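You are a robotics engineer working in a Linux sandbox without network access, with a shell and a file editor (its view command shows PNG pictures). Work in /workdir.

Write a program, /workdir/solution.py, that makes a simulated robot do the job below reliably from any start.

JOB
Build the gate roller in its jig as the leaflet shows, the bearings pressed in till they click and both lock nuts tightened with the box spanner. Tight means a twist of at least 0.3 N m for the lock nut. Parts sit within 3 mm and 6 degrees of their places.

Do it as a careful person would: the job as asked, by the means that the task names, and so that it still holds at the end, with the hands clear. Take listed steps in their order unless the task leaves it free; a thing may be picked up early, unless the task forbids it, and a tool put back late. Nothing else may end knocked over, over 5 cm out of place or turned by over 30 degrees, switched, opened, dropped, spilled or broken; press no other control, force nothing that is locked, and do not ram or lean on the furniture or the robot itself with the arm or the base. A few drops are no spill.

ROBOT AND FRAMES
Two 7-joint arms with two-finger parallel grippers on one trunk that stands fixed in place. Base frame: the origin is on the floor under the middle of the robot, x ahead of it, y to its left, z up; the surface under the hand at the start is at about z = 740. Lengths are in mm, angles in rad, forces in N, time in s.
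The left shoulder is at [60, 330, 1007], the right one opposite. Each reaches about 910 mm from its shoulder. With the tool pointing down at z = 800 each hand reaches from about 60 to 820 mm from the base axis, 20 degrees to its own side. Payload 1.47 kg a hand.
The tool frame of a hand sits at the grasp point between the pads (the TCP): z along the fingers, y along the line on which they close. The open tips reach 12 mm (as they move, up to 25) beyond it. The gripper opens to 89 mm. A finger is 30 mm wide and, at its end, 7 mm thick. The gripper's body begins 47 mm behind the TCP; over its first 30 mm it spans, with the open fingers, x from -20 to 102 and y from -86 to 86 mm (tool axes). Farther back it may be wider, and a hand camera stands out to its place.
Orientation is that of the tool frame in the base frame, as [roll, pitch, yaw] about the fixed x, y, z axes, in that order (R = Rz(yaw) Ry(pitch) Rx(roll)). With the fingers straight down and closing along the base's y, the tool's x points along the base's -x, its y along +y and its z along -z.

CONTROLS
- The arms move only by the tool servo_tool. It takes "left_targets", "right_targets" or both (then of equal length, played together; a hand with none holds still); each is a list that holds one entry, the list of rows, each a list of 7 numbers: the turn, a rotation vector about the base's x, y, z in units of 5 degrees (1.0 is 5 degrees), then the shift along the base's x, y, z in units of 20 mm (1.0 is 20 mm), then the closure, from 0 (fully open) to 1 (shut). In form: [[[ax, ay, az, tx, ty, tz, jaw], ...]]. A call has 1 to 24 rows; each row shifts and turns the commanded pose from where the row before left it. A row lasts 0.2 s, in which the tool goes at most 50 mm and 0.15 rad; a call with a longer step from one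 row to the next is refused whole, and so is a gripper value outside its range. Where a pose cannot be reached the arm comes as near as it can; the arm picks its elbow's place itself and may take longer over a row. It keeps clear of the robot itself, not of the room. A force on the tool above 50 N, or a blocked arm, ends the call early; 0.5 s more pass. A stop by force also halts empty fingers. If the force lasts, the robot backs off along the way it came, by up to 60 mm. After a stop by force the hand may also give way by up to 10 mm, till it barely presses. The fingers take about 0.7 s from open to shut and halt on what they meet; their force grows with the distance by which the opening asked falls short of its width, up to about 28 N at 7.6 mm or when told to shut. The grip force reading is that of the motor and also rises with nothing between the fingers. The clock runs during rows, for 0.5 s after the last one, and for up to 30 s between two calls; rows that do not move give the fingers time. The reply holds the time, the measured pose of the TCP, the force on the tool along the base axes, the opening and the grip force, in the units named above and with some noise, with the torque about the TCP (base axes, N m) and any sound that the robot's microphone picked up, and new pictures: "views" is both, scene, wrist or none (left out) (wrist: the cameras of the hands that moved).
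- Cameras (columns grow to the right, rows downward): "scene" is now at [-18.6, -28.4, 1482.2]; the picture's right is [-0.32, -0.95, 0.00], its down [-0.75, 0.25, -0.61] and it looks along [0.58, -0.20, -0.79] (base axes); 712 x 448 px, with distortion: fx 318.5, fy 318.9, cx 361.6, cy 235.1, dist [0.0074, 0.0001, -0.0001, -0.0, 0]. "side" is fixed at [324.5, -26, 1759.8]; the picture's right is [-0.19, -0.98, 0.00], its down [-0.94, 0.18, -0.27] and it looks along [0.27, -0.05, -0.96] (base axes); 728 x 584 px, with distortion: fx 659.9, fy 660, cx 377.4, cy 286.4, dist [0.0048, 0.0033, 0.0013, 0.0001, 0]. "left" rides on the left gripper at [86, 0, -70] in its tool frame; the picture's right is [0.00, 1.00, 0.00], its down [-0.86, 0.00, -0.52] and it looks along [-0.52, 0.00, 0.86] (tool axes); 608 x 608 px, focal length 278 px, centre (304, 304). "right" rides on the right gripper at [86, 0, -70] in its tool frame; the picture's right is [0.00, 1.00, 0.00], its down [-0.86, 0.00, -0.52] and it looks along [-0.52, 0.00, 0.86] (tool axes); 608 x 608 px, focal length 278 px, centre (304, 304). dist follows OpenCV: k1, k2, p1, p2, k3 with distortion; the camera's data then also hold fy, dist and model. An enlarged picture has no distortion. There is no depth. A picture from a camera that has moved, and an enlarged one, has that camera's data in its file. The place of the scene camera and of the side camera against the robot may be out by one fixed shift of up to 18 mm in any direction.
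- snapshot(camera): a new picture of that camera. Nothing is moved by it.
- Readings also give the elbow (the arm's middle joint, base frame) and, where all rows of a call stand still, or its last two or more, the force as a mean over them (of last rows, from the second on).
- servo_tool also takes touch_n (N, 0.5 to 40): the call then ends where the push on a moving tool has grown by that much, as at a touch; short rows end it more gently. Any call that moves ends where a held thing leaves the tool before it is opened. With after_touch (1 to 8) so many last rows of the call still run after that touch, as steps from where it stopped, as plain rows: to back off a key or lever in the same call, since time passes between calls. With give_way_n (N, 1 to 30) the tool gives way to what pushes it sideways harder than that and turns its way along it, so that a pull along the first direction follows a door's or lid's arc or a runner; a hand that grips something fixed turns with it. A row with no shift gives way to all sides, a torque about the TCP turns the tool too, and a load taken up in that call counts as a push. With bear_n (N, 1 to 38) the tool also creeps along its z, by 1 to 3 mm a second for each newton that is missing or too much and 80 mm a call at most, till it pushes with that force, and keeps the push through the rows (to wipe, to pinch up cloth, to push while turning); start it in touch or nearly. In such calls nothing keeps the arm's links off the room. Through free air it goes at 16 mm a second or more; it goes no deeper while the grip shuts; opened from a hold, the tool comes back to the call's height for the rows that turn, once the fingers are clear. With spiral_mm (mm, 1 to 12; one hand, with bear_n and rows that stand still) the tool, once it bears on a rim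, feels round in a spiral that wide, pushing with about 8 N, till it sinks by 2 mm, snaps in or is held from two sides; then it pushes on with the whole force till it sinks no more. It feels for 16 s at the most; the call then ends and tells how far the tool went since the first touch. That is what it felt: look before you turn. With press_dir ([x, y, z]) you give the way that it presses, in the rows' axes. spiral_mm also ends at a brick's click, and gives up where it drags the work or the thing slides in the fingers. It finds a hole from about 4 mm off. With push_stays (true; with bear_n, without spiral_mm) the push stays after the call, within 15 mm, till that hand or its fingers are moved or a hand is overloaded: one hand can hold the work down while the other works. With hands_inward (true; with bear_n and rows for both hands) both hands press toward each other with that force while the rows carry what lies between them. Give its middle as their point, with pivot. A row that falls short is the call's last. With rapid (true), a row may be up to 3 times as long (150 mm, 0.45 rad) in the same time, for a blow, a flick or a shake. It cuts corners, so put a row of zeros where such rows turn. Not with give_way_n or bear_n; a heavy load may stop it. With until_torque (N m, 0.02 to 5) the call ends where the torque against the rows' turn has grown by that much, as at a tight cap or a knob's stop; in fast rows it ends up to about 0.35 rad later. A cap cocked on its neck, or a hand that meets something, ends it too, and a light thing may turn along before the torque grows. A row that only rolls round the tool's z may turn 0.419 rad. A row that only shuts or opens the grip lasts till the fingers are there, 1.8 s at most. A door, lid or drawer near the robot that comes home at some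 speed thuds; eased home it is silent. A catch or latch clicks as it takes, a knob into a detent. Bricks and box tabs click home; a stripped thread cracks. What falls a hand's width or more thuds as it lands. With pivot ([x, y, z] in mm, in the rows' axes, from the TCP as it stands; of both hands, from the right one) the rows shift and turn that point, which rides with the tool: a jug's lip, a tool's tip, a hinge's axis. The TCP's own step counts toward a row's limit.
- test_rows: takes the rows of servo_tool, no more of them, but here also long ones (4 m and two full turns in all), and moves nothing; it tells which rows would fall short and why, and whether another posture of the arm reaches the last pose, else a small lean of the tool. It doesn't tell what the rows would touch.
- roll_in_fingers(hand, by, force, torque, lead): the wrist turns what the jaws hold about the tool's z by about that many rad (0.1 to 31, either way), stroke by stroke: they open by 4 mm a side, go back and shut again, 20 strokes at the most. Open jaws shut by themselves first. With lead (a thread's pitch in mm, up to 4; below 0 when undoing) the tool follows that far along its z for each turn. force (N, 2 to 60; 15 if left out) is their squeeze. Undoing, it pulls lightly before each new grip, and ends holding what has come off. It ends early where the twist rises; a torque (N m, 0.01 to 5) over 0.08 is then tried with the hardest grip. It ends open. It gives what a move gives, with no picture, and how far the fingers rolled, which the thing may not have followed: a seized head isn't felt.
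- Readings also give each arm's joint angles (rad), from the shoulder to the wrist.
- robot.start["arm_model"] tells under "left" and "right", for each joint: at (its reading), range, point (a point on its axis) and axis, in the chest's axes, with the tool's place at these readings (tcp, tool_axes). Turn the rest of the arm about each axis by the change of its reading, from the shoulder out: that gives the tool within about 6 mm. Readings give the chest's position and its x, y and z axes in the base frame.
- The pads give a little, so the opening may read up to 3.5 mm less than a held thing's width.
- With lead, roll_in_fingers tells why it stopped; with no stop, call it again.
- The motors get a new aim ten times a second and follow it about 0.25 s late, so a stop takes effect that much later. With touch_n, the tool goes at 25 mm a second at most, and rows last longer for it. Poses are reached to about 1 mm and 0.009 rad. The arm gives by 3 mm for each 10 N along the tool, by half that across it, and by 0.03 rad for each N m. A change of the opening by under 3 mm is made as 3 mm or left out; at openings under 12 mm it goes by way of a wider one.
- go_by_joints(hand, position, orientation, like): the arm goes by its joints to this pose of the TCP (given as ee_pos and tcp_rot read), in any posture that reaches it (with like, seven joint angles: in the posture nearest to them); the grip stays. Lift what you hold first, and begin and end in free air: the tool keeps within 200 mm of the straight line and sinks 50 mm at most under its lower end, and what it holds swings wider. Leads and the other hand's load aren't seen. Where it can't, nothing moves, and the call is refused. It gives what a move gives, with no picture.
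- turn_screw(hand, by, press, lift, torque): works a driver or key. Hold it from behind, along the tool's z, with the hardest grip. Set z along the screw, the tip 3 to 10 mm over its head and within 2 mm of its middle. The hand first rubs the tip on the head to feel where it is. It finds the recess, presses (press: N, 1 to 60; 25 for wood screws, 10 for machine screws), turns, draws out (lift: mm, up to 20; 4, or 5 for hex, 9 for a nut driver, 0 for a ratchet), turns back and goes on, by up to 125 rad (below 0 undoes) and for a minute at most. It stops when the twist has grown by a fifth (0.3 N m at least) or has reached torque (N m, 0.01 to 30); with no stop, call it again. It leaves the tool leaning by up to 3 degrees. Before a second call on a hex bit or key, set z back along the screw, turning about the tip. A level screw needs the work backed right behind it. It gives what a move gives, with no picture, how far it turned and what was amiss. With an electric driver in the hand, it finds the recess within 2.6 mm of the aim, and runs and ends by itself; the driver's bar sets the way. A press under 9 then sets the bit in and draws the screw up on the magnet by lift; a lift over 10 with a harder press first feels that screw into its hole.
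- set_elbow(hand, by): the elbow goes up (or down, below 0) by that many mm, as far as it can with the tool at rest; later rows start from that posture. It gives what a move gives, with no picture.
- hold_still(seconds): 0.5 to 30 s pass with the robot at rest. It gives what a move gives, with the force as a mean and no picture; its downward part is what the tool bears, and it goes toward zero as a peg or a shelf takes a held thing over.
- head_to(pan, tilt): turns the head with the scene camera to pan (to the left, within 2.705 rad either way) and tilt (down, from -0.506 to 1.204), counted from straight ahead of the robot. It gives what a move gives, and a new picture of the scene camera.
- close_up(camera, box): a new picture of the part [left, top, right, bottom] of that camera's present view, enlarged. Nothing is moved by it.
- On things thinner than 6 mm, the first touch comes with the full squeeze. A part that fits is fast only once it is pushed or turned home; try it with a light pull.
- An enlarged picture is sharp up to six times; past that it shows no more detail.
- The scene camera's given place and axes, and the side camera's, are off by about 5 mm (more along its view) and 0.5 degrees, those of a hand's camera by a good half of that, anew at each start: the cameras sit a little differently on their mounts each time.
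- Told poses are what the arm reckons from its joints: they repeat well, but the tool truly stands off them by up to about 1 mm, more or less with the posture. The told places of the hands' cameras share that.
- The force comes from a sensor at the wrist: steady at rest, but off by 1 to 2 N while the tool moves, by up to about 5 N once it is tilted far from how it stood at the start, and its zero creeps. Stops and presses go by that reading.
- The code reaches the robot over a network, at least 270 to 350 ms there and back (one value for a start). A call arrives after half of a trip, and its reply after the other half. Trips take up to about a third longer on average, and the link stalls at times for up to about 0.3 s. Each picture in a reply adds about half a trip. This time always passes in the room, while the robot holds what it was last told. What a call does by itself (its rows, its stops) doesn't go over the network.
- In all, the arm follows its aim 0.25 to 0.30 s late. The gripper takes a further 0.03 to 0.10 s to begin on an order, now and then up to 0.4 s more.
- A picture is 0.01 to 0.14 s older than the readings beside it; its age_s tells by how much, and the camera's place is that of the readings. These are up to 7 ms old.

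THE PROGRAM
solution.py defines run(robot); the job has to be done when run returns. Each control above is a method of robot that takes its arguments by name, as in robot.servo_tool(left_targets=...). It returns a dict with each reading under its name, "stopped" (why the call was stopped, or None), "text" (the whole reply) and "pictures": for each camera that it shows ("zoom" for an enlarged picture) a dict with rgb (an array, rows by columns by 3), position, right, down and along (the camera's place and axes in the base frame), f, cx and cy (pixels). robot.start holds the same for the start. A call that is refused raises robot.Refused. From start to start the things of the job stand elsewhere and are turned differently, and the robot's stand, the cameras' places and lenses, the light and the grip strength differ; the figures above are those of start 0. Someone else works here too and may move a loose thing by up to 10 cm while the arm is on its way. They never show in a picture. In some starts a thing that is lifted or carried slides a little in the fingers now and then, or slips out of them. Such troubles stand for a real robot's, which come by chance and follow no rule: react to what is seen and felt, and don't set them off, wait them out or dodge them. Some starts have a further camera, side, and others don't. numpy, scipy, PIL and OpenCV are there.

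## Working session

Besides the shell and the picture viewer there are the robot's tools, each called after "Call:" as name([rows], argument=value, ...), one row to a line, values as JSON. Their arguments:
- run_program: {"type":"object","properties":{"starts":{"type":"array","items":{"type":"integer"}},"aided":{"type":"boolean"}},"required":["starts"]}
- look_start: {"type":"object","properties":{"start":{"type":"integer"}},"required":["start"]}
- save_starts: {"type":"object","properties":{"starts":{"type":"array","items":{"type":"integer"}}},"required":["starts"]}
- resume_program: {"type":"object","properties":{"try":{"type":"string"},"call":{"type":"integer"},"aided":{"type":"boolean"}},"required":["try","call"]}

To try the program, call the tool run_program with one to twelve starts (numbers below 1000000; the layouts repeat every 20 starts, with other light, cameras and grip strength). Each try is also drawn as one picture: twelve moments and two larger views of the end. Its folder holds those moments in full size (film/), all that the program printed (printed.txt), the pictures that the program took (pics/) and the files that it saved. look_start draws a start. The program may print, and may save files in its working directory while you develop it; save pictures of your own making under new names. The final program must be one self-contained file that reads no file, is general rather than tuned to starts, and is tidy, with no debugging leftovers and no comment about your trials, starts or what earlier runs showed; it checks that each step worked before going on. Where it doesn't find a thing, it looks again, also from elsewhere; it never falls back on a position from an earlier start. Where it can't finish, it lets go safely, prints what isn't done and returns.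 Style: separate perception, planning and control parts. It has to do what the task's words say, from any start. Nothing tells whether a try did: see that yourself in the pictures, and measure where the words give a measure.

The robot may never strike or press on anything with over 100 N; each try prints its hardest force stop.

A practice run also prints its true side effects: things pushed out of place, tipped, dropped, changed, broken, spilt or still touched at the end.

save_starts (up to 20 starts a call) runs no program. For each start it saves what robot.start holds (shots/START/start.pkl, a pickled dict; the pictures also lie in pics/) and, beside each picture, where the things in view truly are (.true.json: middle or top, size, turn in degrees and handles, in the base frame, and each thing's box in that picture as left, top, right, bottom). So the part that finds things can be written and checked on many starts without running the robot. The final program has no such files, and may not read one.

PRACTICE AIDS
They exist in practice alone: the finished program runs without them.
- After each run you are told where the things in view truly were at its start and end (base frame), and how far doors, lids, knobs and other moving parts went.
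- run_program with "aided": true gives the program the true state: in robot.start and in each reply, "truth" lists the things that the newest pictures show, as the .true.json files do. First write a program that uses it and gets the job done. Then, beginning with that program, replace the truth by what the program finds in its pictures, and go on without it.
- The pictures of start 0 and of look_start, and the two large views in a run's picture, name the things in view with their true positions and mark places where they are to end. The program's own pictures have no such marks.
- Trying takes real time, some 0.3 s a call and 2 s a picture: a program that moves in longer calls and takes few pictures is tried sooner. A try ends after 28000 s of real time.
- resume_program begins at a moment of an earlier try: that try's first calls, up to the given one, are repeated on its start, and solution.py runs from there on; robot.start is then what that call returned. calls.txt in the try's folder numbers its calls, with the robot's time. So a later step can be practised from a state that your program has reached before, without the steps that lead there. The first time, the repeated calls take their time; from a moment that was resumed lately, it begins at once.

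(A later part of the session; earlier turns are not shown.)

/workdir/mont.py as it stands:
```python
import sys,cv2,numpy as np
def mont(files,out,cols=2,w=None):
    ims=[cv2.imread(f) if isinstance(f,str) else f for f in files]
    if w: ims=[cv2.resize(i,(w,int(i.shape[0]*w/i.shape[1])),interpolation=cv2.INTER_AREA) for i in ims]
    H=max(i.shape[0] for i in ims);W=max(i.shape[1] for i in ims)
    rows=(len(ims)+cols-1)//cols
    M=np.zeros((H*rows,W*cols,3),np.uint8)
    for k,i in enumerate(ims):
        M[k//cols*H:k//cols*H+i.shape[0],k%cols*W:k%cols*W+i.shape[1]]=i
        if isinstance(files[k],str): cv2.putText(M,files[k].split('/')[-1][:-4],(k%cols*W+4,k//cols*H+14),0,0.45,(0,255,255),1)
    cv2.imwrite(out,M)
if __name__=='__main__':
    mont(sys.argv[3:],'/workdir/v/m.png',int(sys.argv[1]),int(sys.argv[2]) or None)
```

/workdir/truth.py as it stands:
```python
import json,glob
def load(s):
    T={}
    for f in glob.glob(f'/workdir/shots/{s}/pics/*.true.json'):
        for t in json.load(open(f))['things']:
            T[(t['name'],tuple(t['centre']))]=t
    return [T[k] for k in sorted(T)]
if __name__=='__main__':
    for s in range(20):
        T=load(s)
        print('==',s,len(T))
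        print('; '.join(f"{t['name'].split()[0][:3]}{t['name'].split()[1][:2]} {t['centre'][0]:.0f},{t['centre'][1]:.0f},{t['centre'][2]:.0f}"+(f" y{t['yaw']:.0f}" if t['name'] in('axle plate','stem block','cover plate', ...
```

```bash
cd /workdir; cp -r src src_v35; grep -B9 -A6 "does not go over" runs/032_start258/log.txt runs/032_start259/log.txt | cut -d/ -f3- | cut -c8-190; echo; grep -B6 -A14 "does not sit in the fingers" runs/035_start264/log.txt | cut -c1-200
```

```text
-[c612 v120]   > servo_tool {'touch_n': 9} stopped in row 8 (left hand): the force on the tool changed by as much as was asked  <[597.6 141.1 935.5] y86.9 t10.7> [-0.3  0.   0.5] [-0.
-[c612 v120] slide [ 0.11 -0.25 15.16] 12.0 [-0.3  0.   0.5]
-[c613 v120]   > servo_tool {'bear_n': 8, 'spiral_mm': 3, 'press_dir': [0, 0, -1]} stopped in row 3 (left hand): it sank and bears again, or is held from two sides {'the left tool wen
-[c613 v120] spiral [2.41 4.45 7.46] [-1.1 -0.5  1.1]
-[c614 v120]   > servo_tool {'touch_n': 9} stopped in row 5 (left hand): the force on the tool changed by as much as was asked  <[599.6 145.5 927.7] y86.9 t11.3> [-0.3 -0.1  0.2] [-0.
-[c614 v120] slide [-0.3  -0.3   7.36] 12.0 [-0.3 -0.1  0.2]
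-[c615 v120]   > servo_tool {'bear_n': 8, 'spiral_mm': 5, 'press_dir': [0, 0, -1]} None {'the left tool went since the first touch': [5.7, 2.6, -1.0]} <[604.6 147.1 926.7] y86.8 t11.4
-[c615 v120] spiral [4.7  1.3  6.36] [-3.4  1.6  7.1]
-[c616 v120] slide [ 1.2  -0.7   6.26] 12.0 [-4.   1.7 16.1]
:[c616 v120] SETBACK the spanner does not go over the nut
-[c617 v120] aside <[396.91 -46.4  855.74] y-94.0 t11.0> <box spanner [ 3.45 -0.83 13.12] y0.3 t169.0 s1.00>
-[c620 v120]   > servo_tool {'touch_n': 5} stopped in row 8 (left hand): the force on the tool changed by as much as was asked  <[397.2 -46.3 863.2] y-93.7 t11.0> [0.  0.2 0. ] [ 0.01
-[c620 v120] set [0.29 0.1  7.46]
-[c628 v122] inspect <box spanner [400.29 -49.85 850.45] y-94.1 t0.2 s1.00> <box spanner [407.68 -43.65 843.74] y86.3 t0.1 s0.90>
-[c632 v123] hover 0.59 [ 1.25 -1.03  0.  ]
-[c634 v123] down [-0.14 -0.04  0.56]

-[c612 v131] in hand 0.86 [ 2.8  -1.14 11.62] [ 3.43 -1.05 -0.24] [-0.08 -0.    0.  ] 17.6
-[c614 v131]   > servo_tool {'touch_n': 6} stopped in row 7 (left hand): the force on the tool changed by as much as was asked  <[597.1  54.6 933.4] y123.5 t10.6> [ 0.4 -0.7  1. ] [-0
-[c614 v131] slide [ 0.06 -0.74 14.9 ] 12.0 [ 0.4 -0.7  1. ]
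-[c615 v131]   > servo_tool {'touch_n': 9} stopped in row 8 (left hand): the force on the tool changed by as much as was asked  <[597.5  56.1 933.3] y123.5 t10.8> [ 0.2 -0.5  1.4] [ 0
-[c615 v131] slide [ 0.46  0.76 14.8 ] 12.0 [ 0.2 -0.5  1.4]
-[c616 v131]   > servo_tool {'bear_n': 8, 'spiral_mm': 3, 'press_dir': [0, 0, -1]} stopped in row 3 (left hand): it sank and bears again, or is held from two sides {'the left tool wen
-[c616 v131] spiral [-1.24  4.46  6.5 ] [ 0.  -0.8  1.2]
-[c617 v131] slide [ 0.2 -1.5  6.3] 12.0 [-1.7 -0.8  9.1]
-[c618 v131] slide [ 0.5 -1.2  6.3] 12.0 [-3.8 -1.7 17.2]
:[c618 v131] SETBACK the spanner does not go over the nut
-[c619 v131] aside <[396.93 -46.95 854.2 ] y-94.0 t10.7> <box spanner [ 2.8  -1.14 11.62] y0.1 t169.3 s1.00>
-[c620 v131]   > servo_tool {} stopped in row 21 (left hand): the held thing left the tool  <[466.1  -9.1 875. ] y-19.9 t10.2> [0.  0.7 2.8] [-0.14  0.01  0.  ] 0.0
-[c620 v131] SETBACK the left arm was stopped: stopped in row 21 (left hand): the held thing left the tool; the commanded pose is now the measured one
-[c626 v133] inspect <box spanner [467.81 -12.07 843.  ] y0.0 t0.0 s1.00> <box spanner [485.85  -0.28 843.98] y168.5 t0.1 s0.67>
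-[c629 v134] hover 0.38 [ 0.28  0.11 -0.  ]
-[c632 v134] down [-0.12 -0.03  0.22]

[c578 v123] twist 0.02 <[593.1 -43.1 920.8] y176.3 t6.9> 17.6 [ 0.3 -1.7 -0.6]
[c579 v123] twist 0.05 <[593.2 -43.4 920.8] y173.8 t6.8> 17.6 [-0.2 -1.9 -1.2]
[c580 v123] twist 0.04 <[593.2 -43.  920.9] y171.0 t6.9> 17.6 [ 0.6 -2.  -2.2]
[c581 v123] twist 0.04 <[593.2 -43.1 920.8] y168.7 t6.8> 17.6 [ 0.6 -2.2 -2.6]
[c586 v124] nut <lock nut [593.91 -45.62 815.88] y23.2 t0.9 s0.80>
[c588 v125] in hand 0.29 [-0.48 -0.62 17.11] [ 0.77 -0.54  4.29] [ 0.13 -0.08  0.03] 17.6
[c588 v125] SETBACK the box spanner does not sit in the fingers as it should
[c589 v125] aside <[399.68 -51.97 855.72] y-48.2 t6.6> <box spanner [-1.25 -0.08 12.81] y-0.2 t173.4 s1.00>
[c591 v125]   > servo_tool {'touch_n': 5} stopped in row 7 (left hand): the force on the tool changed by as much as was asked  <[400.1 -51.4 864.8] y-47.9 t6.6> [ 0.3 -0.2  1. ] [0.12 0.04 0.02] 17.6
[c591 v125] set [0.42 0.57 9.08]
[c599 v127] inspect <box spanner [400.37 -49.39 852.09] y-47.7 t0.2 s1.00> <box spanner [395.72 -54.23 843.73] y131.8 t0.0 s0.75>
[c602 v128] hover 0.61 [ 0.07 -0.22 -0.  ]
[c607 v128] down [-0.2   0.55  0.27]
[c608 v128] shut 17.6 [-0.8 -2.   0.7]
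[c612 v129] nut <lock nut [594.36 -45.85 816.07] y23.4 t0.3 s0.95>
[c614 v130] in hand 0.58 [-0.87 -0.11  8.06] [-1.44 -0.34 -0.31] [-0.01  0.   -0.01] 17.6
[c616 v130] slide [-0.48  0.36  0.07] 12.0 [-1.5 -1.8 -1.2]
[c621 v130] twist 0.02 <[594.1 -47.4 915.7] y-119.3 t0.5> 17.6 [-1.7 -1.8  0.4]
[c622 v130] twist 0.04 <[594.  -47.4 915.8] y-121.8 t0.5> 17.6 [-1.7 -1.6  0.5]
[c623 v130] twist 0.04 <[593.9 -47.4 915.8] y-124.5 t0.6> 17.6 [-1.5 -1.7  0.3]
[c624 v130] twist 0.05 <[593.7 -47.3 915.7] y-126.9 t0.6> 17.6 [-1.7 -1.7  0.8]
```

```bash
cd /workdir && grep -E "SETBACK|DONE|pressed|handy" runs/035_start268/log.txt | cut -c1-150; head -30 runs/033_start256/log.txt | cut -c1-120
```

```text
[c64 v24] DONE build in the axle plate
[c89 v29] DONE build in the brass spacer
[c114 v34] DONE build in the brass spacer
[c137 v39] DONE build in the grooved wheel
[c163 v44] DONE build in the grooved wheel
[c196 v49] pressed True [-3.7  2.6 23.7] [ -5.15   2.42 -21.  ] [ 0.91 -0.29 -0.38]
[c198 v49] DONE build in the ball bearing
[c210 v51] SETBACK the right arm was stopped: stopped in row 11 (right hand): the held thing left the tool; the commanded pose is now the measured one
[c263 v61] pressed False [-1.1 -0.6  2.8] [0. 0. 0.] [-0.23 -0.67  0.42]
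[c287 v61] pressed False [-0.9 -0.4  2.1] [0. 0. 0.] [-0.03 -0.27  0.62]
[c365 v76] handy <grip left w30 <[ -2.54  -2.54 -29.54] y-135.0 t19.6> lean 2.8 c27.54 goal None>
[c386 v80] handy <grip right w30 <[19.19 -0.    6.02] y180.0 t74.5> lean 1.3 c6.44 goal None>
[c423 v87] handy <grip left w22 <[ 0.   0.  17.2] y-45.0 t0.0> lean 0.0 c0.91 goal None>
[c446 v90] SETBACK the ball bearing has slipped
[c474 v95] pressed True [-4.1 -2.1 20.9] [ -4.27  -2.08 -18.  ] [-0.38  0.19  0.32]
[c476 v95] DONE build in the ball bearing
[c500 v100] DONE build in the brass spacer
[c522 v105] DONE build in the brass spacer
[c552 v110] DONE build in the stem block
[c582 v117] DONE build in the cover plate
[c587 v119] handy <grip right w17 <[-1.09  0.   16.17] y0.0 t2.9> lean 0.05 c1.33 goal None>
[c649 v129] DONE build in the lock nut
[c655 v131] handy <grip right w17 <[-1.09  0.   16.17] y0.0 t2.9> lean 0.05 c1.32 goal None>
[c707 v141] DONE build in the lock nut
[c775 v150] DONE tighten the first lock nut
[c878 v159] DONE tighten the second lock nut
[c912 v168] DONE put the spanner back
[c922 v172] DONE check the work
[c16 v6] left [ 0.47 -0.57  3.69] 0.48
[c31 v13] right [ 0.42  0.42 -3.05] 0.33
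[c31 v13] SETBACK no spanner stand is to be found
[c47 v20] left [ 0.2  -0.45  3.74] 0.42
[c62 v27] right [ 0.37  0.4  -3.03] 0.32
[c62 v27] <leaflet [820.  69. 741.] y-98.7 t0.0 s0.78>
[c62 v27] <jig [579.92  49.34 751.87] y-90.1 t0.0 s0.38>
[c62 v27] <plate rack [665.87 290.36 751.91] y90.1 t0.0 s0.38>
[c62 v27] <nut stand [ 719.42 -175.42  751.44] y90.0 t0.0 s0.62>
[c62 v27] <spanner stand [550.92 440.34 751.7 ] y179.9 t0.0 s0.38>
[c62 v27] <box spanner [548.94 441.56 856.  ] y0.0 t0.0 s1.00>
[c62 v27] <axle plate [715. 291. 760.] y89.1 t0.0 s0.98>
[c62 v27] <axle plate [463.  51. 760.] y169.2 t0.0 s0.92>
[c62 v27] <ball bearing [ 679.2 -401.6  749. ] y0.0 t0.0 s1.00>
[c62 v27] <ball bearing [ 512.  -216.8  749. ] y0.0 t0.0 s0.94>
[c62 v27] <grooved wheel [ 483.2 -100.8  758. ] y0.0 t0.0 s0.96>
[c62 v27] <grooved wheel [709.44 108.64 758.  ] y0.0 t0.0 s0.95>
[c62 v27] <stem block [451.  340.2 767. ] y28.2 t0.0 s0.87>
[c62 v27] <stem block [ 847.  -635.4  767. ] y89.8 t0.0 s0.61>
[c62 v27] <lock nut [ 720.  -151.2  764. ] y0.0 t0.0 s0.80>
[c62 v27] <lock nut [ 720.8 -183.2  764. ] y0.0 t0.0 s0.74>
[c62 v27] <brass spacer [ 796. -324.  749.] y0.0 t0.0 s0.93>
[c62 v27] <brass spacer [697.6 -76.8 749. ] y0.0 t0.0 s0.93>
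[c62 v27] <brass spacer [740.8 -21.6 749. ] y0.0 t0.0 s0.93>
[c62 v27] <brass spacer [ 591.2 -154.4  749. ] y0.0 t0.0 s0.88>
[c67 v29] <jig [581.12  49.93 752.08] y-90.0 t0.0 s0.52>
[c71 v31] inspect <axle plate [715. 291. 760.] y89.1 t0.0 s0.98> <cover plate [711.82 290.46 768.26] y-89.7 t0.6 s0.60>
[c75 v33] inspect <axle plate [463.  51. 760.] y169.2 t0.0 s0.92> <axle plate [461.76  50.23 753.63] y170.3 t2.9 s0.66>
[c75 v33] height None
[c75 v33] <grip left w8 <[-0.   -3.   30.67] y90.0 t0.0> lean 0.0 c1.50 goal <[581.12  49.93 771.08] y-90.0 t0.0>>
```

```bash
cd /workdir; cat src/c_find.py; grep -h "^\[c[0-9]* v[0-9]*\] <spanner stand" runs/0[23]*/log.txt | sed 's/.* s//;s/>//' | sort -n | tr '\n' ' '; grep -l "no spanner stand\|no jig" runs/0[23]*/printed.txt
```

```text
def wood_colour(views):
    return np.median(np.concatenate([view.rgb[:330:6, ::6].reshape(-1, 3) for view in views]), axis=0).astype(np.float32)


def cue_map(views, colour, grid, leaflet):
    """A material's cue on a grid, as a mean over the views in which those from straight above count most."""
    total, weight = np.zeros(grid.size[::-1], np.float32), np.full(grid.size[::-1], 1e-3, np.float32)
    for view in views:
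        rows, columns = view.rgb.shape[:2]
        rays = view.rays(np.dstack(np.meshgrid(np.linspace(0, columns, 16), np.linspace(0, rows, 16))))
        steepness = np.maximum(0, -(rays @ view.camera.R[2]) / np.linalg.norm(rays, axis=2))
        worth = cv2.resize(steepness.astype(np.float32) ** 8, (columns, rows)) * view.free_of(leaflet)
        both = grid.redraw(view, np.dstack([view.cues[colour] * worth, worth]))
        total += both[..., 0]
        weight += both[..., 1]
    return total / weight


def pattern(kind, yaw, step):
    """A filter that gives 1 where a cue fills a kind's marks and none of its blanks."""
    size = int(max(np.hypot(abs(x) + a, abs(y) + b) + outer for x, y, a, b, _, outer in kind.blanks) / step) + 1
    columns, rows = np.meshgrid(*[np.arange(-size, size + 1, dtype=np.float32) * step] * 2)
    xs, ys = columns * np.cos(yaw) + rows * np.sin(yaw), rows * np.cos(yaw) - columns * np.sin(yaw)

    def spread(patches):
        inside = np.zeros(xs.shape, np.float32)
        for x, y, half_x, half_y, inner, outer in patches:
            away = np.hypot(np.maximum(abs(xs - x) - half_x, 0), np.maximum(abs(ys - y) - half_y, 0))
            inside += (away >= inner) & (away <= outer)
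        return inside / inside.sum()

    return spread(kind.marks) - spread(kind.blanks)


def match(kind, views, centre, half, leaflet=None, least=0.3, most=8, step=None):
    """Places round a centre, at its height, where a kind's colour pattern shows; the best first."""
    step = step or float(np.clip(kind.radius / 25, 0.8, 1.8 if kind.colours[0] == "steel" else 3.0))
    grid = Grid(Pose(centre), np.asarray(half) + min(kind.radius, 120) + 10, step)
    cue = cue_map(views, kind.colours[0], grid, leaflet)
    if cue.max() < least:
        return []
    best, best_yaw = np.full(cue.shape, -1, np.float32), np.zeros(cue.shape, np.float32)
    for yaw in np.arange(0, kind.period, max(2.5 / kind.radius, 0.03)) if kind.period >= np.pi else [0.0]:
        score = cv2.filter2D(cue, -1, pattern(kind, yaw, step), borderType=cv2.BORDER_CONSTANT)
        best_yaw[score > best] = yaw
        best = np.maximum(best, score)
    found = []
    while len(found) < most:
        _, score, _, cell = cv2.minMaxLoc(best)
        if score < least:
            break
        place = grid.point(cell)
        if np.all(np.abs(place - centre)[:2] <= half):
            found.append(Thing(kind, Pose.level(place, best_yaw[cell[::-1]]), score))
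        cv2.circle(best, cell, int(min(1.5 * kind.radius, 40) / step), -1, -1)
    return found


def turned(pose, angle):
    """A pose turned about its own z."""
    return pose * Pose.level((0, 0, 0), angle)


def best_fit(fits, *groups):
    return max(fits, key=lambda fit: fit.score(*groups))


def fit_ring(kind, views, guess):
    flat = fit_edges(views, kind.edges, guess, (1.2, 1.2, 1.2, 0, 0, 0))
    free = best_fit(fit_edges(views, kind.edges, start, (1.2, 1.2, 4, 0.15, 0.15, 0)) for start in (guess, flat.pose))
    fit = flat if flat.score() > free.score() - 0.06 else free
    return Thing(kind, fit.pose, fit.score())


def fit_nut(kind, views, guess, doubt=(0.8, 0.8, 2.0, 0.3, 0.3, 0.0)):
    collar = fit_edges(views, kind.edges.only("collar"), guess, doubt, starts=150)
    fit = best_fit(fit_edges(views, kind.edges, turned(collar.pose, yaw), [*np.multiply(doubt[:5], 0.3), 0.1], starts=20)
                   for yaw in np.linspace(0, kind.period, 6, endpoint=False))
    return Thing(kind, fit.pose, fit.score())


def fit_block(kind, views, guess):
    fit = best_fit(fit_edges(views, kind.edges, turned(guess, yaw) * Pose((0, y, 0)), (1.5, 1.5, 2, 0.01, 0.01, 0.05), starts=30)
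                   for y in (0, -4, 4) for yaw in (0, -0.1, 0.1))

    def stem_roughness(side):
        points = fit.pose([[x, side * y, -9] for x in (-3, 0, 3) for y in np.arange(36, 52, 0.25)])
        rows = [cv2.remap(view.tones, view.project(points).astype(np.float32).reshape(3, -1, 2), None, cv2.INTER_LINEAR)
                for view in views if view.shows(points).all()]
        return np.mean(np.abs(np.diff(rows, axis=2))) if rows else 0.0

    return Thing(kind, turned(fit.pose, np.pi * (stem_roughness(1) > stem_roughness(-1))), fit.score("holes"))


def fit_plate(kind, views, guess):
    """Either plate: its green outline first, then the studs or holes, which tell it from the other and its way round."""
    outline = kind.edges.only("outline")
    rough = fit_edges(views, outline, guess, (4, 4, 8, 0.15, 0.12, 0.06), "green")
    rough = fit_edges(views, outline, rough.pose, (1, 1, 3, 0.1, 0.04, 0.02), "green")
    groups = ("holes",) if kind is COVER else ("axles", "pins")
    fit = best_fit((fit_edges(views, kind.edges, turned(rough.pose, yaw), (0.3, 0.3, 0.6, 0.025, 0.008, 0.004))
                    for yaw in (0, np.pi)), *groups)
    return Thing(kind, fit.pose, 0.7 * fit.score(*groups) + 0.4 * fit.score("outline"))


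def fit_spanner(kind, views, guess):
    rough = fit_edges(views, kind.edges.only("handle"), guess, (2, 2, 3, 0, 0.01, 0.04), "red")
    fit = fit_edges(views, kind.edges.only("handle"), rough.pose, (1, 1, 2, 0, 0.01, 0.02))
    return Thing(kind, fit.pose, fit.score())


def fit_board(kind, views, guess):
    views = sorted(views, key=lambda view: flat_distance(view.camera.p, guess.p))[:4]
    fit = best_fit(fit_edges(views, kind.edges, turned(guess, yaw), (1.5, 1.5, 0.4, 0, 0, 0.015), starts=30) for yaw in (0, np.pi))
    return Thing(kind, fit.pose, fit.score())


FITTERS = {SPACER: fit_ring, BEARING: fit_ring, WHEEL: fit_ring, NUT: fit_nut, BLOCK: fit_block, PLATE: fit_plate,
           COVER: fit_plate, SPANNER: fit_spanner}
LEAST_SCORE, GOOD_SCORE = 0.36, 0.62


def measure(kind, views, near, leaflet=None):
    """The exact pose of a thing that close-ups show near a point, or None."""
    guesses = []
    for z in near[2] + np.array([0, -6, 6, 12, 20, 28]):
        guesses += match(kind, views, [near[0], near[1], z], 20, leaflet, least=0.25, most=1)
    best = None
    for guess in sorted(guesses, key=lambda thing: -thing.score)[:3]:
        thing = FITTERS[kind](kind, views, guess.pose)
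        if best is None or thing.score > best.score:
            best = thing
    return best if best is not None and best.score >= LEAST_SCORE else None



BENCH_MIDDLE, BENCH_HALF = (640.0, 0.0), (330.0, 640.0)
BOARDS = (JIG, RACK, NUT_STAND, SPANNER_STAND)
# Kind, the height at which its top is looked for, and the least score; the most distinct kinds come first.
LOOSE_PARTS = ((SPANNER, 856, 0.7), (PLATE, 760, 0.7), (BEARING, 749, 0.42), (WHEEL, 758, 0.58),
               (BLOCK, 767, 0.6), (NUT, 764, 0.4), (SPACER, 749, 0.4))


def find_fixtures(views):
    """The leaflet and the boards, from views of the whole bench."""
    def anywhere(kind, z, leaflet, least, most):
        return match(kind, views, [*BENCH_MIDDLE, z], BENCH_HALF, leaflet, least, most)

    found = {LEAFLET: thing for thing in anywhere(LEAFLET, BENCH_Z + LEAFLET.height, None, 0.4, 1)}
    for kind in BOARDS:
        least = 0.7
        for guess in anywhere(kind, BENCH_Z + kind.height, found.get(LEAFLET), 0.3, 4):
            thing = fit_board(kind, views, guess.pose)
            if guess.score + thing.score > least:
                found[kind], least = thing, guess.score + thing.score
    return found


def find_parts(views, known, leaflet, middle=BENCH_MIDDLE, half=BENCH_HALF):
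    """Roughly where loose parts lie that are not among the known things. Both plates are listed as axle plates."""
    def is_part_of(guess, thing):
        if thing.kind in BOARDS or (thing.kind in (PLATE, COVER) and guess.kind is not PLATE):
            return False
        return thing.distance([*guess.pose.p[:2], thing.pose.p[2] - 2]) < (22 if guess.kind is PLATE is thing.kind else 3)

    found = []
    for kind, z, least in LOOSE_PARTS:
        if kind is SPANNER and any(thing.kind is SPANNER for thing in known):
            continue
        for guess in match(kind, views, [*middle, z], half, leaflet, least):
            if not any(is_part_of(guess, thing) for thing in known + found):
                found.append(guess)
    return found


def follow(thing, views, *doubts):
    """A thing's pose from new views, close to where it was. A wider doubt counts only if it fits clearly better."""
    best = None
    for doubt in doubts:
        fit = fit_edges(views, thing.kind.edges, thing.pose, np.multiply(doubt, [1, 1, 1, 1, 1, thing.kind.period > 0]), starts=120)
        if best is None or fit.score() > best.score() + 0.04:
            best = fit
    return Thing(thing.kind, best.pose, best.score())


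def find_roll(spanner, view):
    """A held spanner can roll about its round handle, and only its socket shows by how much."""
    fit = best_fit((fit_edges([view], SPANNER.edges, spanner.pose * Pose(R=turn([roll, 0, 0])), (0.3, 0.3, 0.3, 0.015, 0.012, 0.005),
                              starts=20) for roll in np.arange(-14, 15) * 0.03), "socket")
    return Thing(SPANNER, fit.pose, fit.score("socket"))


def realign(thing, view):
    """A thing shifted on its level to where one more view shows it."""
    edges = (thing.kind.edges if thing.is_upright else thing.kind.all_edges).posed(Pose(R=thing.pose.R))
    fit = fit_edges([view], edges, Pose(thing.pose.p), (1.3, 1.3, 0, 0, 0, 0), starts=120)
    return Thing(thing.kind, Pose(fit.pose.p, thing.pose.R), fit.score())
0.25 0.27 0.27 0.28 0.28 0.29 0.29 0.29 0.30 0.30 0.30 0.31 0.31 0.31 0.31 0.31 0.31 0.32 0.32 0.32 0.32 0.32 0.32 0.32 0.32 0.33 0.33 0.33 0.34 0.34 0.34 0.34 0.34 0.34 0.35 0.35 0.35 0.35 0.36 0.36 0.36 0.36 0.36 0.36 0.36 0.36 0.37 0.37 0.37 0.37 0.37 0.37 0.38 0.38 0.38 0.39 0.39 0.39 0.40 0.40 0.40 0.40 0.40 0.40 0.41 0.44 0.44 0.45 0.45 0.47 0.49 0.49 0.50 0.51 0.52 0.55 0.55 0.57 runs/033_start256/printed.txt
```

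```bash
cd /workdir && cat dev/ld.py | head -60
```

```text
import glob,pickle,sys,os
exec(''.join(open(f).read() for f in sorted(glob.glob('/workdir/src/*.py'))))
np.set_printoptions(precision=2,suppress=True,linewidth=200)
sys.path.insert(0,'/workdir')
from mont import mont
import truth
def say(*a): pass
def rundir(n): return sorted(glob.glob(f'/workdir/runs/{int(n):03d}_*'))[0] if not os.path.isdir(str(n)) else n
def views(run,which=None):
    out=[]; O={}
    def OP(d):
        o=O.setdefault(d.get('oid',len(out)),Optics()); o.mount=Pose(*d['mount']); o.wood=d.get('wood',o.wood); return o
    with open(rundir(run)+'/views.pkl','rb') as f:
        while True:
            try: d=pickle.load(f)
            except EOFError: break
            if which is not None and len(out) not in which: OP(d); out.append(None); continue
            d['rgb']=cv2.imdecode(d['jpg'],1)[...,::-1]; v=View(d,OP(d),d.get('opening',88.8)); v.tag=d['tag']; v.n=len(out); out.append(v)
    return out
def show(ims,cols=3,w=None,out='/workdir/v/m.png'): mont([np.ascontiguousarray(i[...,::-1]) for i in ims],out,cols,w)
def grid(pl,g=10,gain=1.5):
    im=np.clip(pl.rgb*float(gain),0,255).astype(np.uint8)
    for k in range(-30,31):
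        x=int(round(pl.middle[0]+k*g/pl.step)); y=int(round(pl.middle[1]+k*g/pl.step))
        if 0<=x<im.shape[1]: im[::4,x]=(0,255,255) if k else (255,0,0)
        if 0<=y<im.shape[0]: im[y,::4]=(0,255,255) if k else (255,0,0)
    return im

def draw(v,edges,pose,im=None,col=(0,255,255),gain=1.4):
    if im is None: im=np.clip(v.rgb*gain,0,255).astype(np.uint8)
    for p in v.project(pose(edges.points)):
        if abs(p).max()<2000: cv2.circle(im,tuple(np.round(p*16).astype(int).tolist()),16,col,-1,cv2.LINE_AA,4)
    return im
def survey(s,run='006'):
    d=f'/workdir/runs/{run}_start{s}'; V=views(d); T,M=pickle.load(open(d+'/truth.pkl','rb'))
    for k,side in enumerate(('left','right')):
        o=Optics(Pose(*M[side]),wood_colour(V[7*k:7*k+7]))
        for v in V:
            if 7*k<=v.n<7*k+7 or np.allclose(v.optics.mount.p,o.mount.p): v.optics=o
    return V,T
class Plan(Grid):
    def __init__(s,v,f,h,st): Grid.__init__(s,f,h,st); s.rgb=s.redraw(v,v.rgb)
```

```bash
cd /workdir && cat src/a_geometry.py src/b_view.py
```

```text
"""Builds the gate roller in its jig, as the leaflet shows.

The file has five parts: measures, perception (hand cameras only), planning
(reach, clearance, choice of grip), control (the arms) and the job itself.
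Lengths are in mm, angles in rad, forces in N.
"""
import functools
import itertools

import cv2
import numpy as np
from scipy.optimize import least_squares
from scipy.spatial.transform import Rotation

# =============================================================================
# Measures
# =============================================================================

UP = np.array([0.0, 0.0, 1.0])


def turn(vector):
    """Rotation matrix of a rotation vector."""
    return Rotation.from_rotvec(vector).as_matrix()


def turn_between(start, end):
    """Rotation vector, in base axes, that takes one rotation matrix to another."""
    return Rotation.from_matrix(end @ start.T).as_rotvec()


def wrap(angle, period=2 * np.pi):
    return (angle + period / 2) % period - period / 2


def flat_distance(a, b):
    return float(np.hypot(a[0] - b[0], a[1] - b[1]))


class Pose:
    """A frame: its origin p and its axes, the columns of R."""

    def __init__(self, p=(0, 0, 0), R=None):
        self.p = np.array(p, float)
        self.R = np.eye(3) if R is None else np.array(R, float)

    @staticmethod
    def level(p, yaw=0.0):
        return Pose(p, turn(UP * yaw))

    def __mul__(self, other):
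        return Pose(self.p + self.R @ other.p, self.R @ other.R)

    def __call__(self, points):
        return np.asarray(points, float) @ self.R.T + self.p

    def inverse(self):
        return Pose(-self.R.T @ self.p, self.R.T)

    def shifted(self, shift):
        return Pose(self.p + shift, self.R)

    def raised(self, height):
        return self.shifted(UP * height)

    def is_near(self, other, distance, angle):
        return np.linalg.norm(self.p - other.p) <= distance and np.linalg.norm(turn_between(self.R, other.R)) <= angle

    @property
    def yaw(self):
        return float(np.arctan2(self.R[1, 0], self.R[0, 0]))

    @property
    def tilt(self):
        """Angle of the z axis to the vertical, up or down."""
        return float(np.arccos(min(1.0, abs(self.R[2, 2]))))


def tool_axes(yaw, lean=0.0):
    """Fingers down, the camera's side toward yaw, the tips leaning toward the camera's side."""
    return turn([0, 0, yaw]) @ turn([0, -lean, 0]) @ turn([np.pi, 0, 0])


BENCH_Z = 740.0
SIGNS = {"left": 1, "right": -1}
SHOULDERS = {side: np.array([60.0, sign * 330.0, 1007.0]) for side, sign in SIGNS.items()}
FULL_OPENING = 88.8
FINGER_HALF_WIDTH = 15.0
HAND_CAMERA = Pose([86.2, 0.0, -70.5], turn([0, -0.5433, 0]) @ turn([0, 0, np.pi / 2]))
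HAND_FOCAL, HAND_SIZE = 278.4, 608
SIGHT_AHEAD = 0.28
CAMERA_AND_WRIST = np.array([[[38, -22, -95], [104, 22, -47]], [[-55, -55, -300], [55, 55, -150]]], float)


def tip_reach(opening):
    """How far the finger tips stand out beyond the TCP at this opening."""
    return float(np.interp(opening, [0, 13, 22, 30, 40, 56, 71, 89], [24.3, 24.9, 24.9, 24.5, 23.8, 21.7, 18.3, 12.3]))


def gripper_boxes(opening):
    """The fingers, their links and the gripper's body as (low, high) corners in the tool frame."""
    inner, tip = opening / 2, tip_reach(opening)
    boxes = [([-38, -60, -150], [38, 60, -52])]
    for side in (-1, 1):
        for half, thick, start, end in ((15, 7, 0, 46), (9, 14, 8, 46), (15, 18, 37, 52), (15, 32, 47, 62), (15, 46, 57, 80)):
            ys = sorted((side * inner, side * (inner + thick)))
            boxes.append(([-half, ys[0], tip - end], [half, ys[1], tip - start]))
    return np.array(boxes, float)


def behind_gripper(tool, eye, opening, points):
    """Which of some points the gripper hides from an eye."""
    to_tool = tool.inverse()
    spans = (to_tool(points) - to_tool(eye))[:, None, None] + 1e-9
    shares = (gripper_boxes(opening) - to_tool(eye)) / spans
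    enter, leave = shares.min(axis=2).max(axis=2), shares.max(axis=2).min(axis=2)
    return np.any((enter < leave) & (enter < 1.0) & (leave > 0.0), axis=1)


class Edges:
    """Points on a part's edges, in its own frame, each with a tangent and a group name.

    An edge shows where just one of its two faces looks toward the camera. With
    one face given it is a plain edge of that face, with two a piece of outline.
    """

    def __init__(self, points, tangents, face=UP, other_face=0.0, group=""):
        self.points = np.array(points, float)
        self.tangents, self.face, self.other_face = (np.broadcast_to(each, self.points.shape)
                                                     for each in (tangents, face, other_face))
        self.groups = np.broadcast_to(group, len(self.points))

    def _columns(self):
        return self.points, self.tangents, self.face, self.other_face, self.groups

    def __add__(self, other):
        return Edges(*(np.concatenate(pair) for pair in zip(self._columns(), other._columns())))

    def where(self, chosen):
        return Edges(*(column[chosen] for column in self._columns()))

    def only(self, *groups):
        return self.where(np.isin(self.groups, groups))

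    def without_slopes(self):
        """Less the edges of sloping faces, which hold only for a view from above."""
        return self.where(~self.face[:, :2].any(axis=1) | self.other_face.any(axis=1))

    def posed(self, pose):
        return Edges(pose(self.points), *(each @ pose.R.T for each in self._columns()[1:4]), self.groups)

    def shown_to(self, eye):
        sight = (eye - self.points) / np.linalg.norm(eye - self.points, axis=1, keepdims=True)
        facing, other_facing = np.einsum("ij,ij->i", self.face, sight), np.einsum("ij,ij->i", self.other_face, sight)
        return np.where(other_facing == 0, facing > 0.15, facing * other_facing < 0)

    @staticmethod
    def circle(radius, centre=(0, 0, 0), count=48, slope=0.0, group=""):
        """A level circle; slope tilts the face beside it outward (above 0) or inward."""
        angles = (np.arange(count) + 0.5) * 2 * np.pi / count
        outward = np.column_stack([np.cos(angles), np.sin(angles), np.zeros(count)])
        return Edges(centre + radius * outward, np.cross(UP, outward), UP + slope * outward, group=group)

    @staticmethod
    def polygon(corners, z=0.0, spacing=3.0, outline_of=None, group=""):
        """A level polygon, counter-clockwise; outline_of is the normal of the face whose outline it is."""
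        corners = np.column_stack([corners, np.full(len(corners), z)])
        points, tangents = [], []
        for start, end in zip(corners, np.roll(corners, -1, axis=0)):
            length = np.linalg.norm(end - start)
            count = max(2, int(length / spacing))
            points.append(start + np.outer((np.arange(count) + 0.5) / count, end - start))
            tangents.append(np.tile((end - start) / length, (count, 1)))
        points, tangents = np.vstack(points), np.vstack(tangents)
        if outline_of is None:
            return Edges(points, tangents, group=group)
        return Edges(points, tangents, outline_of, np.cross(tangents, UP), group)

    @staticmethod
    def lathe(profile, spacing, group=""):
        """The outline of a shape that is round about z; the profile holds radius and z from the top down."""
        def spokes(count, first=0.0):
            angles = (np.arange(count) + first) * 2 * np.pi / count
            return np.column_stack([np.cos(angles), np.sin(angles), np.zeros(count)])

        def normals(step, outward):
            return step[0] * UP - step[1] * outward

        steps, edges = np.diff(profile, axis=0), []
        for (radius, z), above, below in zip(profile[1:], steps, steps[1:]):
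            outward = spokes(int(10 * radius / spacing))
            edges.append(Edges(radius * outward + z * UP, np.cross(UP, outward), normals(above, outward), normals(below, outward), group))
        for start, step in zip(profile, steps):
            count = int(abs(step[1]) / spacing)
            edges += [Edges(radius * spokes(40) + z * UP, step[0] * spokes(40) + step[1] * UP,
                            normals(step, spokes(40, -0.5)), normals(step, spokes(40, 0.5)), group)
                      for radius, z in (start + step * (i + 0.5) / count for i in range(count))]
        return joined(edges)

    @staticmethod
    def walls(corners, top, bottom, spacing):
        """The edges of the side faces of an upright prism."""
        edges = []
        for start, end in zip(corners, np.roll(corners, -1, axis=0)):
            frame = Pose.level([*start, 0], np.arctan2(*(end - start)[::-1])) * Pose(R=turn([np.pi / 2, 0, 0]))
            edges.append(Edges.polygon(rectangle(0, np.linalg.norm(end - start), bottom, top), 0, spacing).posed(frame))
        return joined(edges)


def joined(edges):
    first, *others = edges
    return sum(others, first)


def rectangle(x0, x1, y0, y1):
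    return np.array([[x0, y0], [x1, y0], [x1, y1], [x0, y1]], float)


# =============================================================================
# Perception
# =============================================================================


def ramp(values, low, high):
    return np.clip((values - low) / (high - low), 0, 1)


class Optics:
    """What is learnt about a hand camera: how it sits on its mount, and how it shows the bench's wood."""

    def __init__(self, mount=Pose(), wood=(115.0, 100.0, 75.0)):
        self.mount, self.wood = mount, np.array(wood, np.float32)


class View:
    """A picture of a hand camera, with the poses of camera and tool."""

    def __init__(self, picture, optics, opening):
        left, _, right = np.linalg.svd(np.array([picture["right"], picture["down"], picture["along"]]).T)
        self.told = Pose(picture["position"], left @ right)
        self.tool = self.told * HAND_CAMERA.inverse()
        self.optics, self.opening = optics, opening
        self.rgb = np.ascontiguousarray(picture["rgb"], dtype=np.uint8)
        self.focal = float(picture["f"])
        self.centre = np.array([picture["cx"], picture["cy"]], float) - 0.5

    @property
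    def camera(self):
        return self.told * self.optics.mount

    def project(self, points):
        local = self.camera.inverse()(points)
        return local[..., :2] / np.maximum(local[..., 2:], 1.0) * self.focal + self.centre

    def rays(self, pixels):
        """Directions of pixels in the camera's own axes."""
        flat = (np.asarray(pixels, float) - self.centre) / self.focal
        return np.concatenate([flat, np.ones_like(flat[..., :1])], axis=-1)

    def on_level(self, pixels, z):
        return meet_level(self.camera, self.rays(pixels), z)

    def foot(self, z):
        """The middle of what the view shows well at this level."""
        return (self.on_level(self.centre, z) + [*self.camera.p[:2], z]) / 2

    def shows(self, points, margin=2):
        pixels = self.project(points)
        size = np.array(self.rgb.shape[1::-1])
        return np.all((pixels >= margin) & (pixels < size - margin), axis=-1)

    def scale(self, point):
        """Pixels for each mm at a point."""
        return self.focal / max(1.0, self.camera.inverse()(point)[2])

    def tones(self):
        """Smoothed logarithm of the picture, in which an edge is as strong in dim light as in bright."""
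        return np.log(cv2.GaussianBlur(self.rgb.astype(np.float32), (0, 0), 0.8) + 15)

    def cues(self):
        """How well each pixel fits each material, from 0 to 1, judged against the bench's colour."""
        smooth = cv2.GaussianBlur(self.rgb.astype(np.float32), (0, 0), 0.6 if self.focal < 400 else 1.3)
        red, green, blue = np.moveaxis(np.log((smooth + 4) / (self.optics.wood + 4)), 2, 0)
        warm, cold = red - green, blue - green
        cues = {"red": ramp(warm, 0.18, 0.36),
                "green": ramp(-warm, 0.16, 0.26) * ramp(-warm - cold, 0.06, 0.18),
                "blue": ramp(cold, 0.32, 0.46)}
        cues["steel"] = ramp(cold - warm, 0.12, 0.24) * (1 - cues["green"]) * (1 - ramp(cold, 0.42, 0.55))
        cues["brass"] = np.maximum(ramp(-cold, 0.1, 0.22) * (1 - cues["red"]) * (1 - cues["green"]),
                                   ramp(smooth[..., 0], 235, 250) * ramp(smooth[..., 0] - smooth[..., 2], 8, 30))
        cues["paper"] = ramp(cold - warm, 0.08, 0.14) * ramp(green, 0.1, 0.25) * (1 - cues["green"])
        return cues

    def cue_of(self, kind):
        return np.max([self.cues[colour] for colour in kind.colours], axis=0)

    def free_of_gripper(self):
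        mask = np.ones(self.rgb.shape[:2], np.uint8)
        for low, high in gripper_boxes(self.opening):
            corners = self.tool(list(itertools.product(*zip(low - 1, high + 1))))
            cv2.fillConvexPoly(mask, cv2.convexHull(np.clip(self.project(corners), -3e4, 3e4).astype(np.int32)), 0)
        return mask

    def free_of(self, leaflet):
        """Where the picture shows neither the gripper nor the leaflet, whose drawings look like the parts."""
        mask = self.free_of_gripper.copy()
        if leaflet is not None:
            sheet = leaflet.pose([[x, 0.6 * z, z] for x in np.linspace(-218, 218, 9) for z in range(0, 280, 15)])
            sheet = sheet[self.camera.inverse()(sheet)[:, 2] > 15]
            if len(sheet) > 2:
                cv2.fillConvexPoly(mask, cv2.convexHull(np.clip(self.project(sheet), -3e4, 3e4).astype(np.int32)), 0)
        return mask


def meet_level(camera, rays, z):
    directions = rays @ camera.R.T
    return camera.p + directions * ((z - camera.p[2]) / directions[..., 2:])


class Grid:
    """Square cells on the x-y plane of a frame: columns run along x, rows along y."""

    def __init__(self, frame, half, step):
        self.frame, self.step = frame, step
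        self.middle = np.round(np.broadcast_to(half, 2) / step).astype(int)
        self.size = tuple((2 * self.middle + 1).tolist())

    def point(self, cells):
        flat = (np.asarray(cells, float) - self.middle) * self.step
        return self.frame(np.concatenate([flat, np.zeros_like(flat[..., :1])], axis=-1))

    def redraw(self, view, image):
        """An image that goes with a view, as it would look from straight over the grid."""
        shrink = view.focal / np.linalg.norm(view.camera.p - self.frame.p) * self.step
        if shrink > 1.5:
            image = cv2.GaussianBlur(image, (0, 0), 0.35 * shrink)
        origin, column, row = view.camera.inverse()(self.point([[0, 0], [1, 0], [0, 1]]))
        lens = np.array([[view.focal, 0, view.centre[0]], [0, view.focal, view.centre[1]], [0, 0, 1]])
        return cv2.warpPerspective(image, lens @ np.column_stack([column - origin, row - origin, origin]), self.size,
                                   flags=cv2.INTER_LINEAR | cv2.WARP_INVERSE_MAP)


def calibrate_mount(views):
    """How a hand camera sits on its mount, from overlapping views of the bench's grain.

    Gives the correction and the mismatch that is left, in mm.
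    """
    sift = cv2.SIFT_create(nfeatures=4000, contrastThreshold=0.008)
    features = []
    for view in views:
        grid = Grid(Pose(view.foot(BENCH_Z)), 300, 0.8)
        grey = cv2.convertScaleAbs(cv2.cvtColor(view.rgb, cv2.COLOR_RGB2GRAY), alpha=110 / float(view.optics.wood[1]))
        keys, descriptors = sift.detectAndCompute(grid.redraw(view, grey), grid.redraw(view, view.free_of_gripper))
        if len(keys) < 20:
            continue
        points = grid.point(np.array([key.pt for key in keys]) - 0.25)
        features.append((view, points, view.rays(view.project(points)), descriptors))
    pairs = []
    for (a, points_a, rays_a, marks_a), (b, points_b, rays_b, marks_b) in itertools.combinations(features, 2):
        matches = [(m.queryIdx, m.trainIdx) for m, second in cv2.BFMatcher().knnMatch(marks_a, marks_b, 2)
                   if m.distance < 0.75 * second.distance
                   and flat_distance(points_a[m.queryIdx], points_b[m.trainIdx]) < 35]
        if len(matches) >= 15:
            i, j = np.array(matches).T
            pairs.append((a, rays_a[i], b, rays_b[j]))
    if len(pairs) < len(views):
        return Pose(), np.inf
    spots = {view: next(i for i, other in enumerate(views) if np.linalg.norm(other.tool.p - view.tool.p) < 10) for view in views}

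    def mount(x):
        return Pose(x[:3], turn(x[3:6] / 1000))

    def mismatch(x):
        """The arm stands off its told pose by a little at each spot; the rest of x holds these shifts and turns."""
        cameras = {}
        for view, spot in spots.items():
            off = x[6:].reshape(-1, 6)[spot]
            cameras[view] = Pose(view.tool.p + off[:3], turn(off[3:] / 500) @ view.tool.R) * HAND_CAMERA * mount(x)
        gaps = [meet_level(cameras[a], rays_a, BENCH_Z) - meet_level(cameras[b], rays_b, BENCH_Z) for a, rays_a, b, rays_b in pairs]
        return np.concatenate(gaps)[:, :2].ravel()

    def softened(x, spread):
        gaps = mismatch(x)
        return np.concatenate([gaps / (1 + (gaps / spread) ** 2) ** 0.4, 1.5 * x[6:]])

    x = np.zeros(6 + 6 * len(views))
    for spread in (3.0, 0.5):
        x = least_squares(softened, x, args=(spread,), max_nfev=15).x
    return mount(x), float(np.median(np.abs(mismatch(x))))


class Fit:
    """A part's pose, and how well each of its edges that shows was met (0 to 1)."""

    def __init__(self, pose, support=np.zeros(0), groups=np.zeros(0, str)):
        self.pose, self.support, self.groups = pose, support, groups

    def score(self, *groups):
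        support = self.support[np.isin(self.groups, groups)] if groups else self.support
        return float(support.sum() / max(len(support), 12))


def edge_candidates(view, edges, pose, doubt, least_reach, cue, keep=6):
    """Looks across each model edge for edges of the picture.

    Gives, in mm across the edge: how each point moves with the pose's six
    numbers, and the candidates' offsets; then their strengths and the groups.
    """
    shown = edges.shown_to(pose.inverse()(view.camera.p)) & view.shows(pose(edges.points))
    shown[shown] = ~behind_gripper(view.tool, view.camera.p, view.opening, pose(edges.points[shown]))
    if not shown.any():
        return np.zeros((0, 6)), np.zeros((0, keep)), np.zeros((0, keep)), edges.groups[shown]
    points, scale = pose(edges.points[shown]), view.scale(pose(edges.points[shown].mean(axis=0)))
    pixels = view.project(points)
    along = view.project(points + 0.01 * edges.tangents[shown] @ pose.R.T) - pixels
    across = along[:, ::-1] * [1, -1] / (np.linalg.norm(along, axis=1, keepdims=True) + 1e-12)
    slopes = np.column_stack([np.sum((view.project(points + 0.01 * axis) - pixels) * across, axis=1)
                              for axis in pose.R.T]) / (0.01 * scale)
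    motion = np.hstack([slopes, np.cross(edges.points[shown], slopes)])

    span = min(int(max(least_reach, 2.5 * spread_of(motion, doubt)) * scale), 150) + keep
    lines = (pixels[:, None] + np.arange(-span, span + 1)[:, None] * across[:, None]).astype(np.float32)
    image = view.tones if cue is None else cv2.GaussianBlur(view.cues[cue], (0, 0), 1.5)
    profile = np.mean([cv2.remap(image, lines + (across[:, None, ::-1] * [side, -side]).astype(np.float32), None,
                                 cv2.INTER_LINEAR, borderMode=cv2.BORDER_REPLICATE) for side in (-1.5, 0, 1.5)], axis=0)
    change = np.linalg.norm(np.atleast_3d(profile[:, 2:] - profile[:, :-2]), axis=2)
    before, here, after = change[:, :-2], change[:, 1:-1], change[:, 2:]
    strength = np.where((here >= before) & (here > after), here ** 2 / (here ** 2 + 0.09 ** 2), 0.0)
    offsets = np.arange(2 - span, span - 1) + np.clip((after - before) / np.maximum(2 * (2 * here - before - after), 1e-9), -1, 1)
    best = np.argsort(-strength * np.exp(-0.5 * (offsets / span) ** 2), axis=1)[:, :keep]
    return (motion, np.take_along_axis(offsets, best, 1) / scale, np.take_along_axis(strength, best, 1),
            edges.groups[shown])


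def spread_of(motion, doubt):
    """How far the edges may lie from where a doubtful pose puts them."""
    return float(np.percentile(np.linalg.norm(motion * doubt, axis=1), 75))


def fit_edges(views, edges, pose, doubt, cue=None, starts=80):
    """Moves a model from a guessed pose onto the edges that the views show.

    doubt tells how far the guess may be off: along the model's x, y, z, and about them.
    With a cue, only that material's borders count as edges.
    """
    doubt = np.maximum(np.array(doubt, float), 1e-5)
    fine = max(0.15 if len(views) == 1 else 0.22, 0.8 / max(view.scale(pose.p) for view in views)) * (1 if cue is None else 2)
    chance = np.random.default_rng(0)
    moved, support, groups = np.zeros(6), np.zeros(0), np.zeros(0, str)
    for share in (1.0, 0.4, 0.1):
        found = [edge_candidates(view, edges, pose, doubt * share, 4 * fine, cue) for view in views]
        motion, offsets, strength, groups = (np.concatenate(each) for each in zip(*found))
        if len(motion) < 8:
            return Fit(pose)
        changes = chance.normal(size=(max(1, int(starts * share)), 6)) * doubt * share
        changes[0] = 0
        for blur in np.geomspace(max(fine, 0.4 * spread_of(motion, doubt * share)), fine, 10).tolist() + [fine] * 2:
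            pull = strength * np.exp(-0.5 * ((offsets - (changes @ motion.T)[..., None]) / blur) ** 2)
            targets, weights = offsets[np.arange(len(offsets)), pull.argmax(axis=2)], pull.max(axis=2)
            leash = (2 * blur / doubt) ** 2
            weighted = motion.T * weights[:, None]
            changes = np.linalg.solve(weighted @ motion + np.diag(leash),
                                      weighted @ targets[..., None] - (leash * moved)[:, None])[..., 0]
        winner = np.argmax(weights.mean(axis=1) - 0.004 * (((changes + moved) / doubt) ** 2).sum(axis=1))
        pose = pose * Pose(changes[winner, :3], turn(changes[winner, 3:]))
        moved, support = moved + changes[winner], weights[winner]
    return Fit(pose, support, groups)
```

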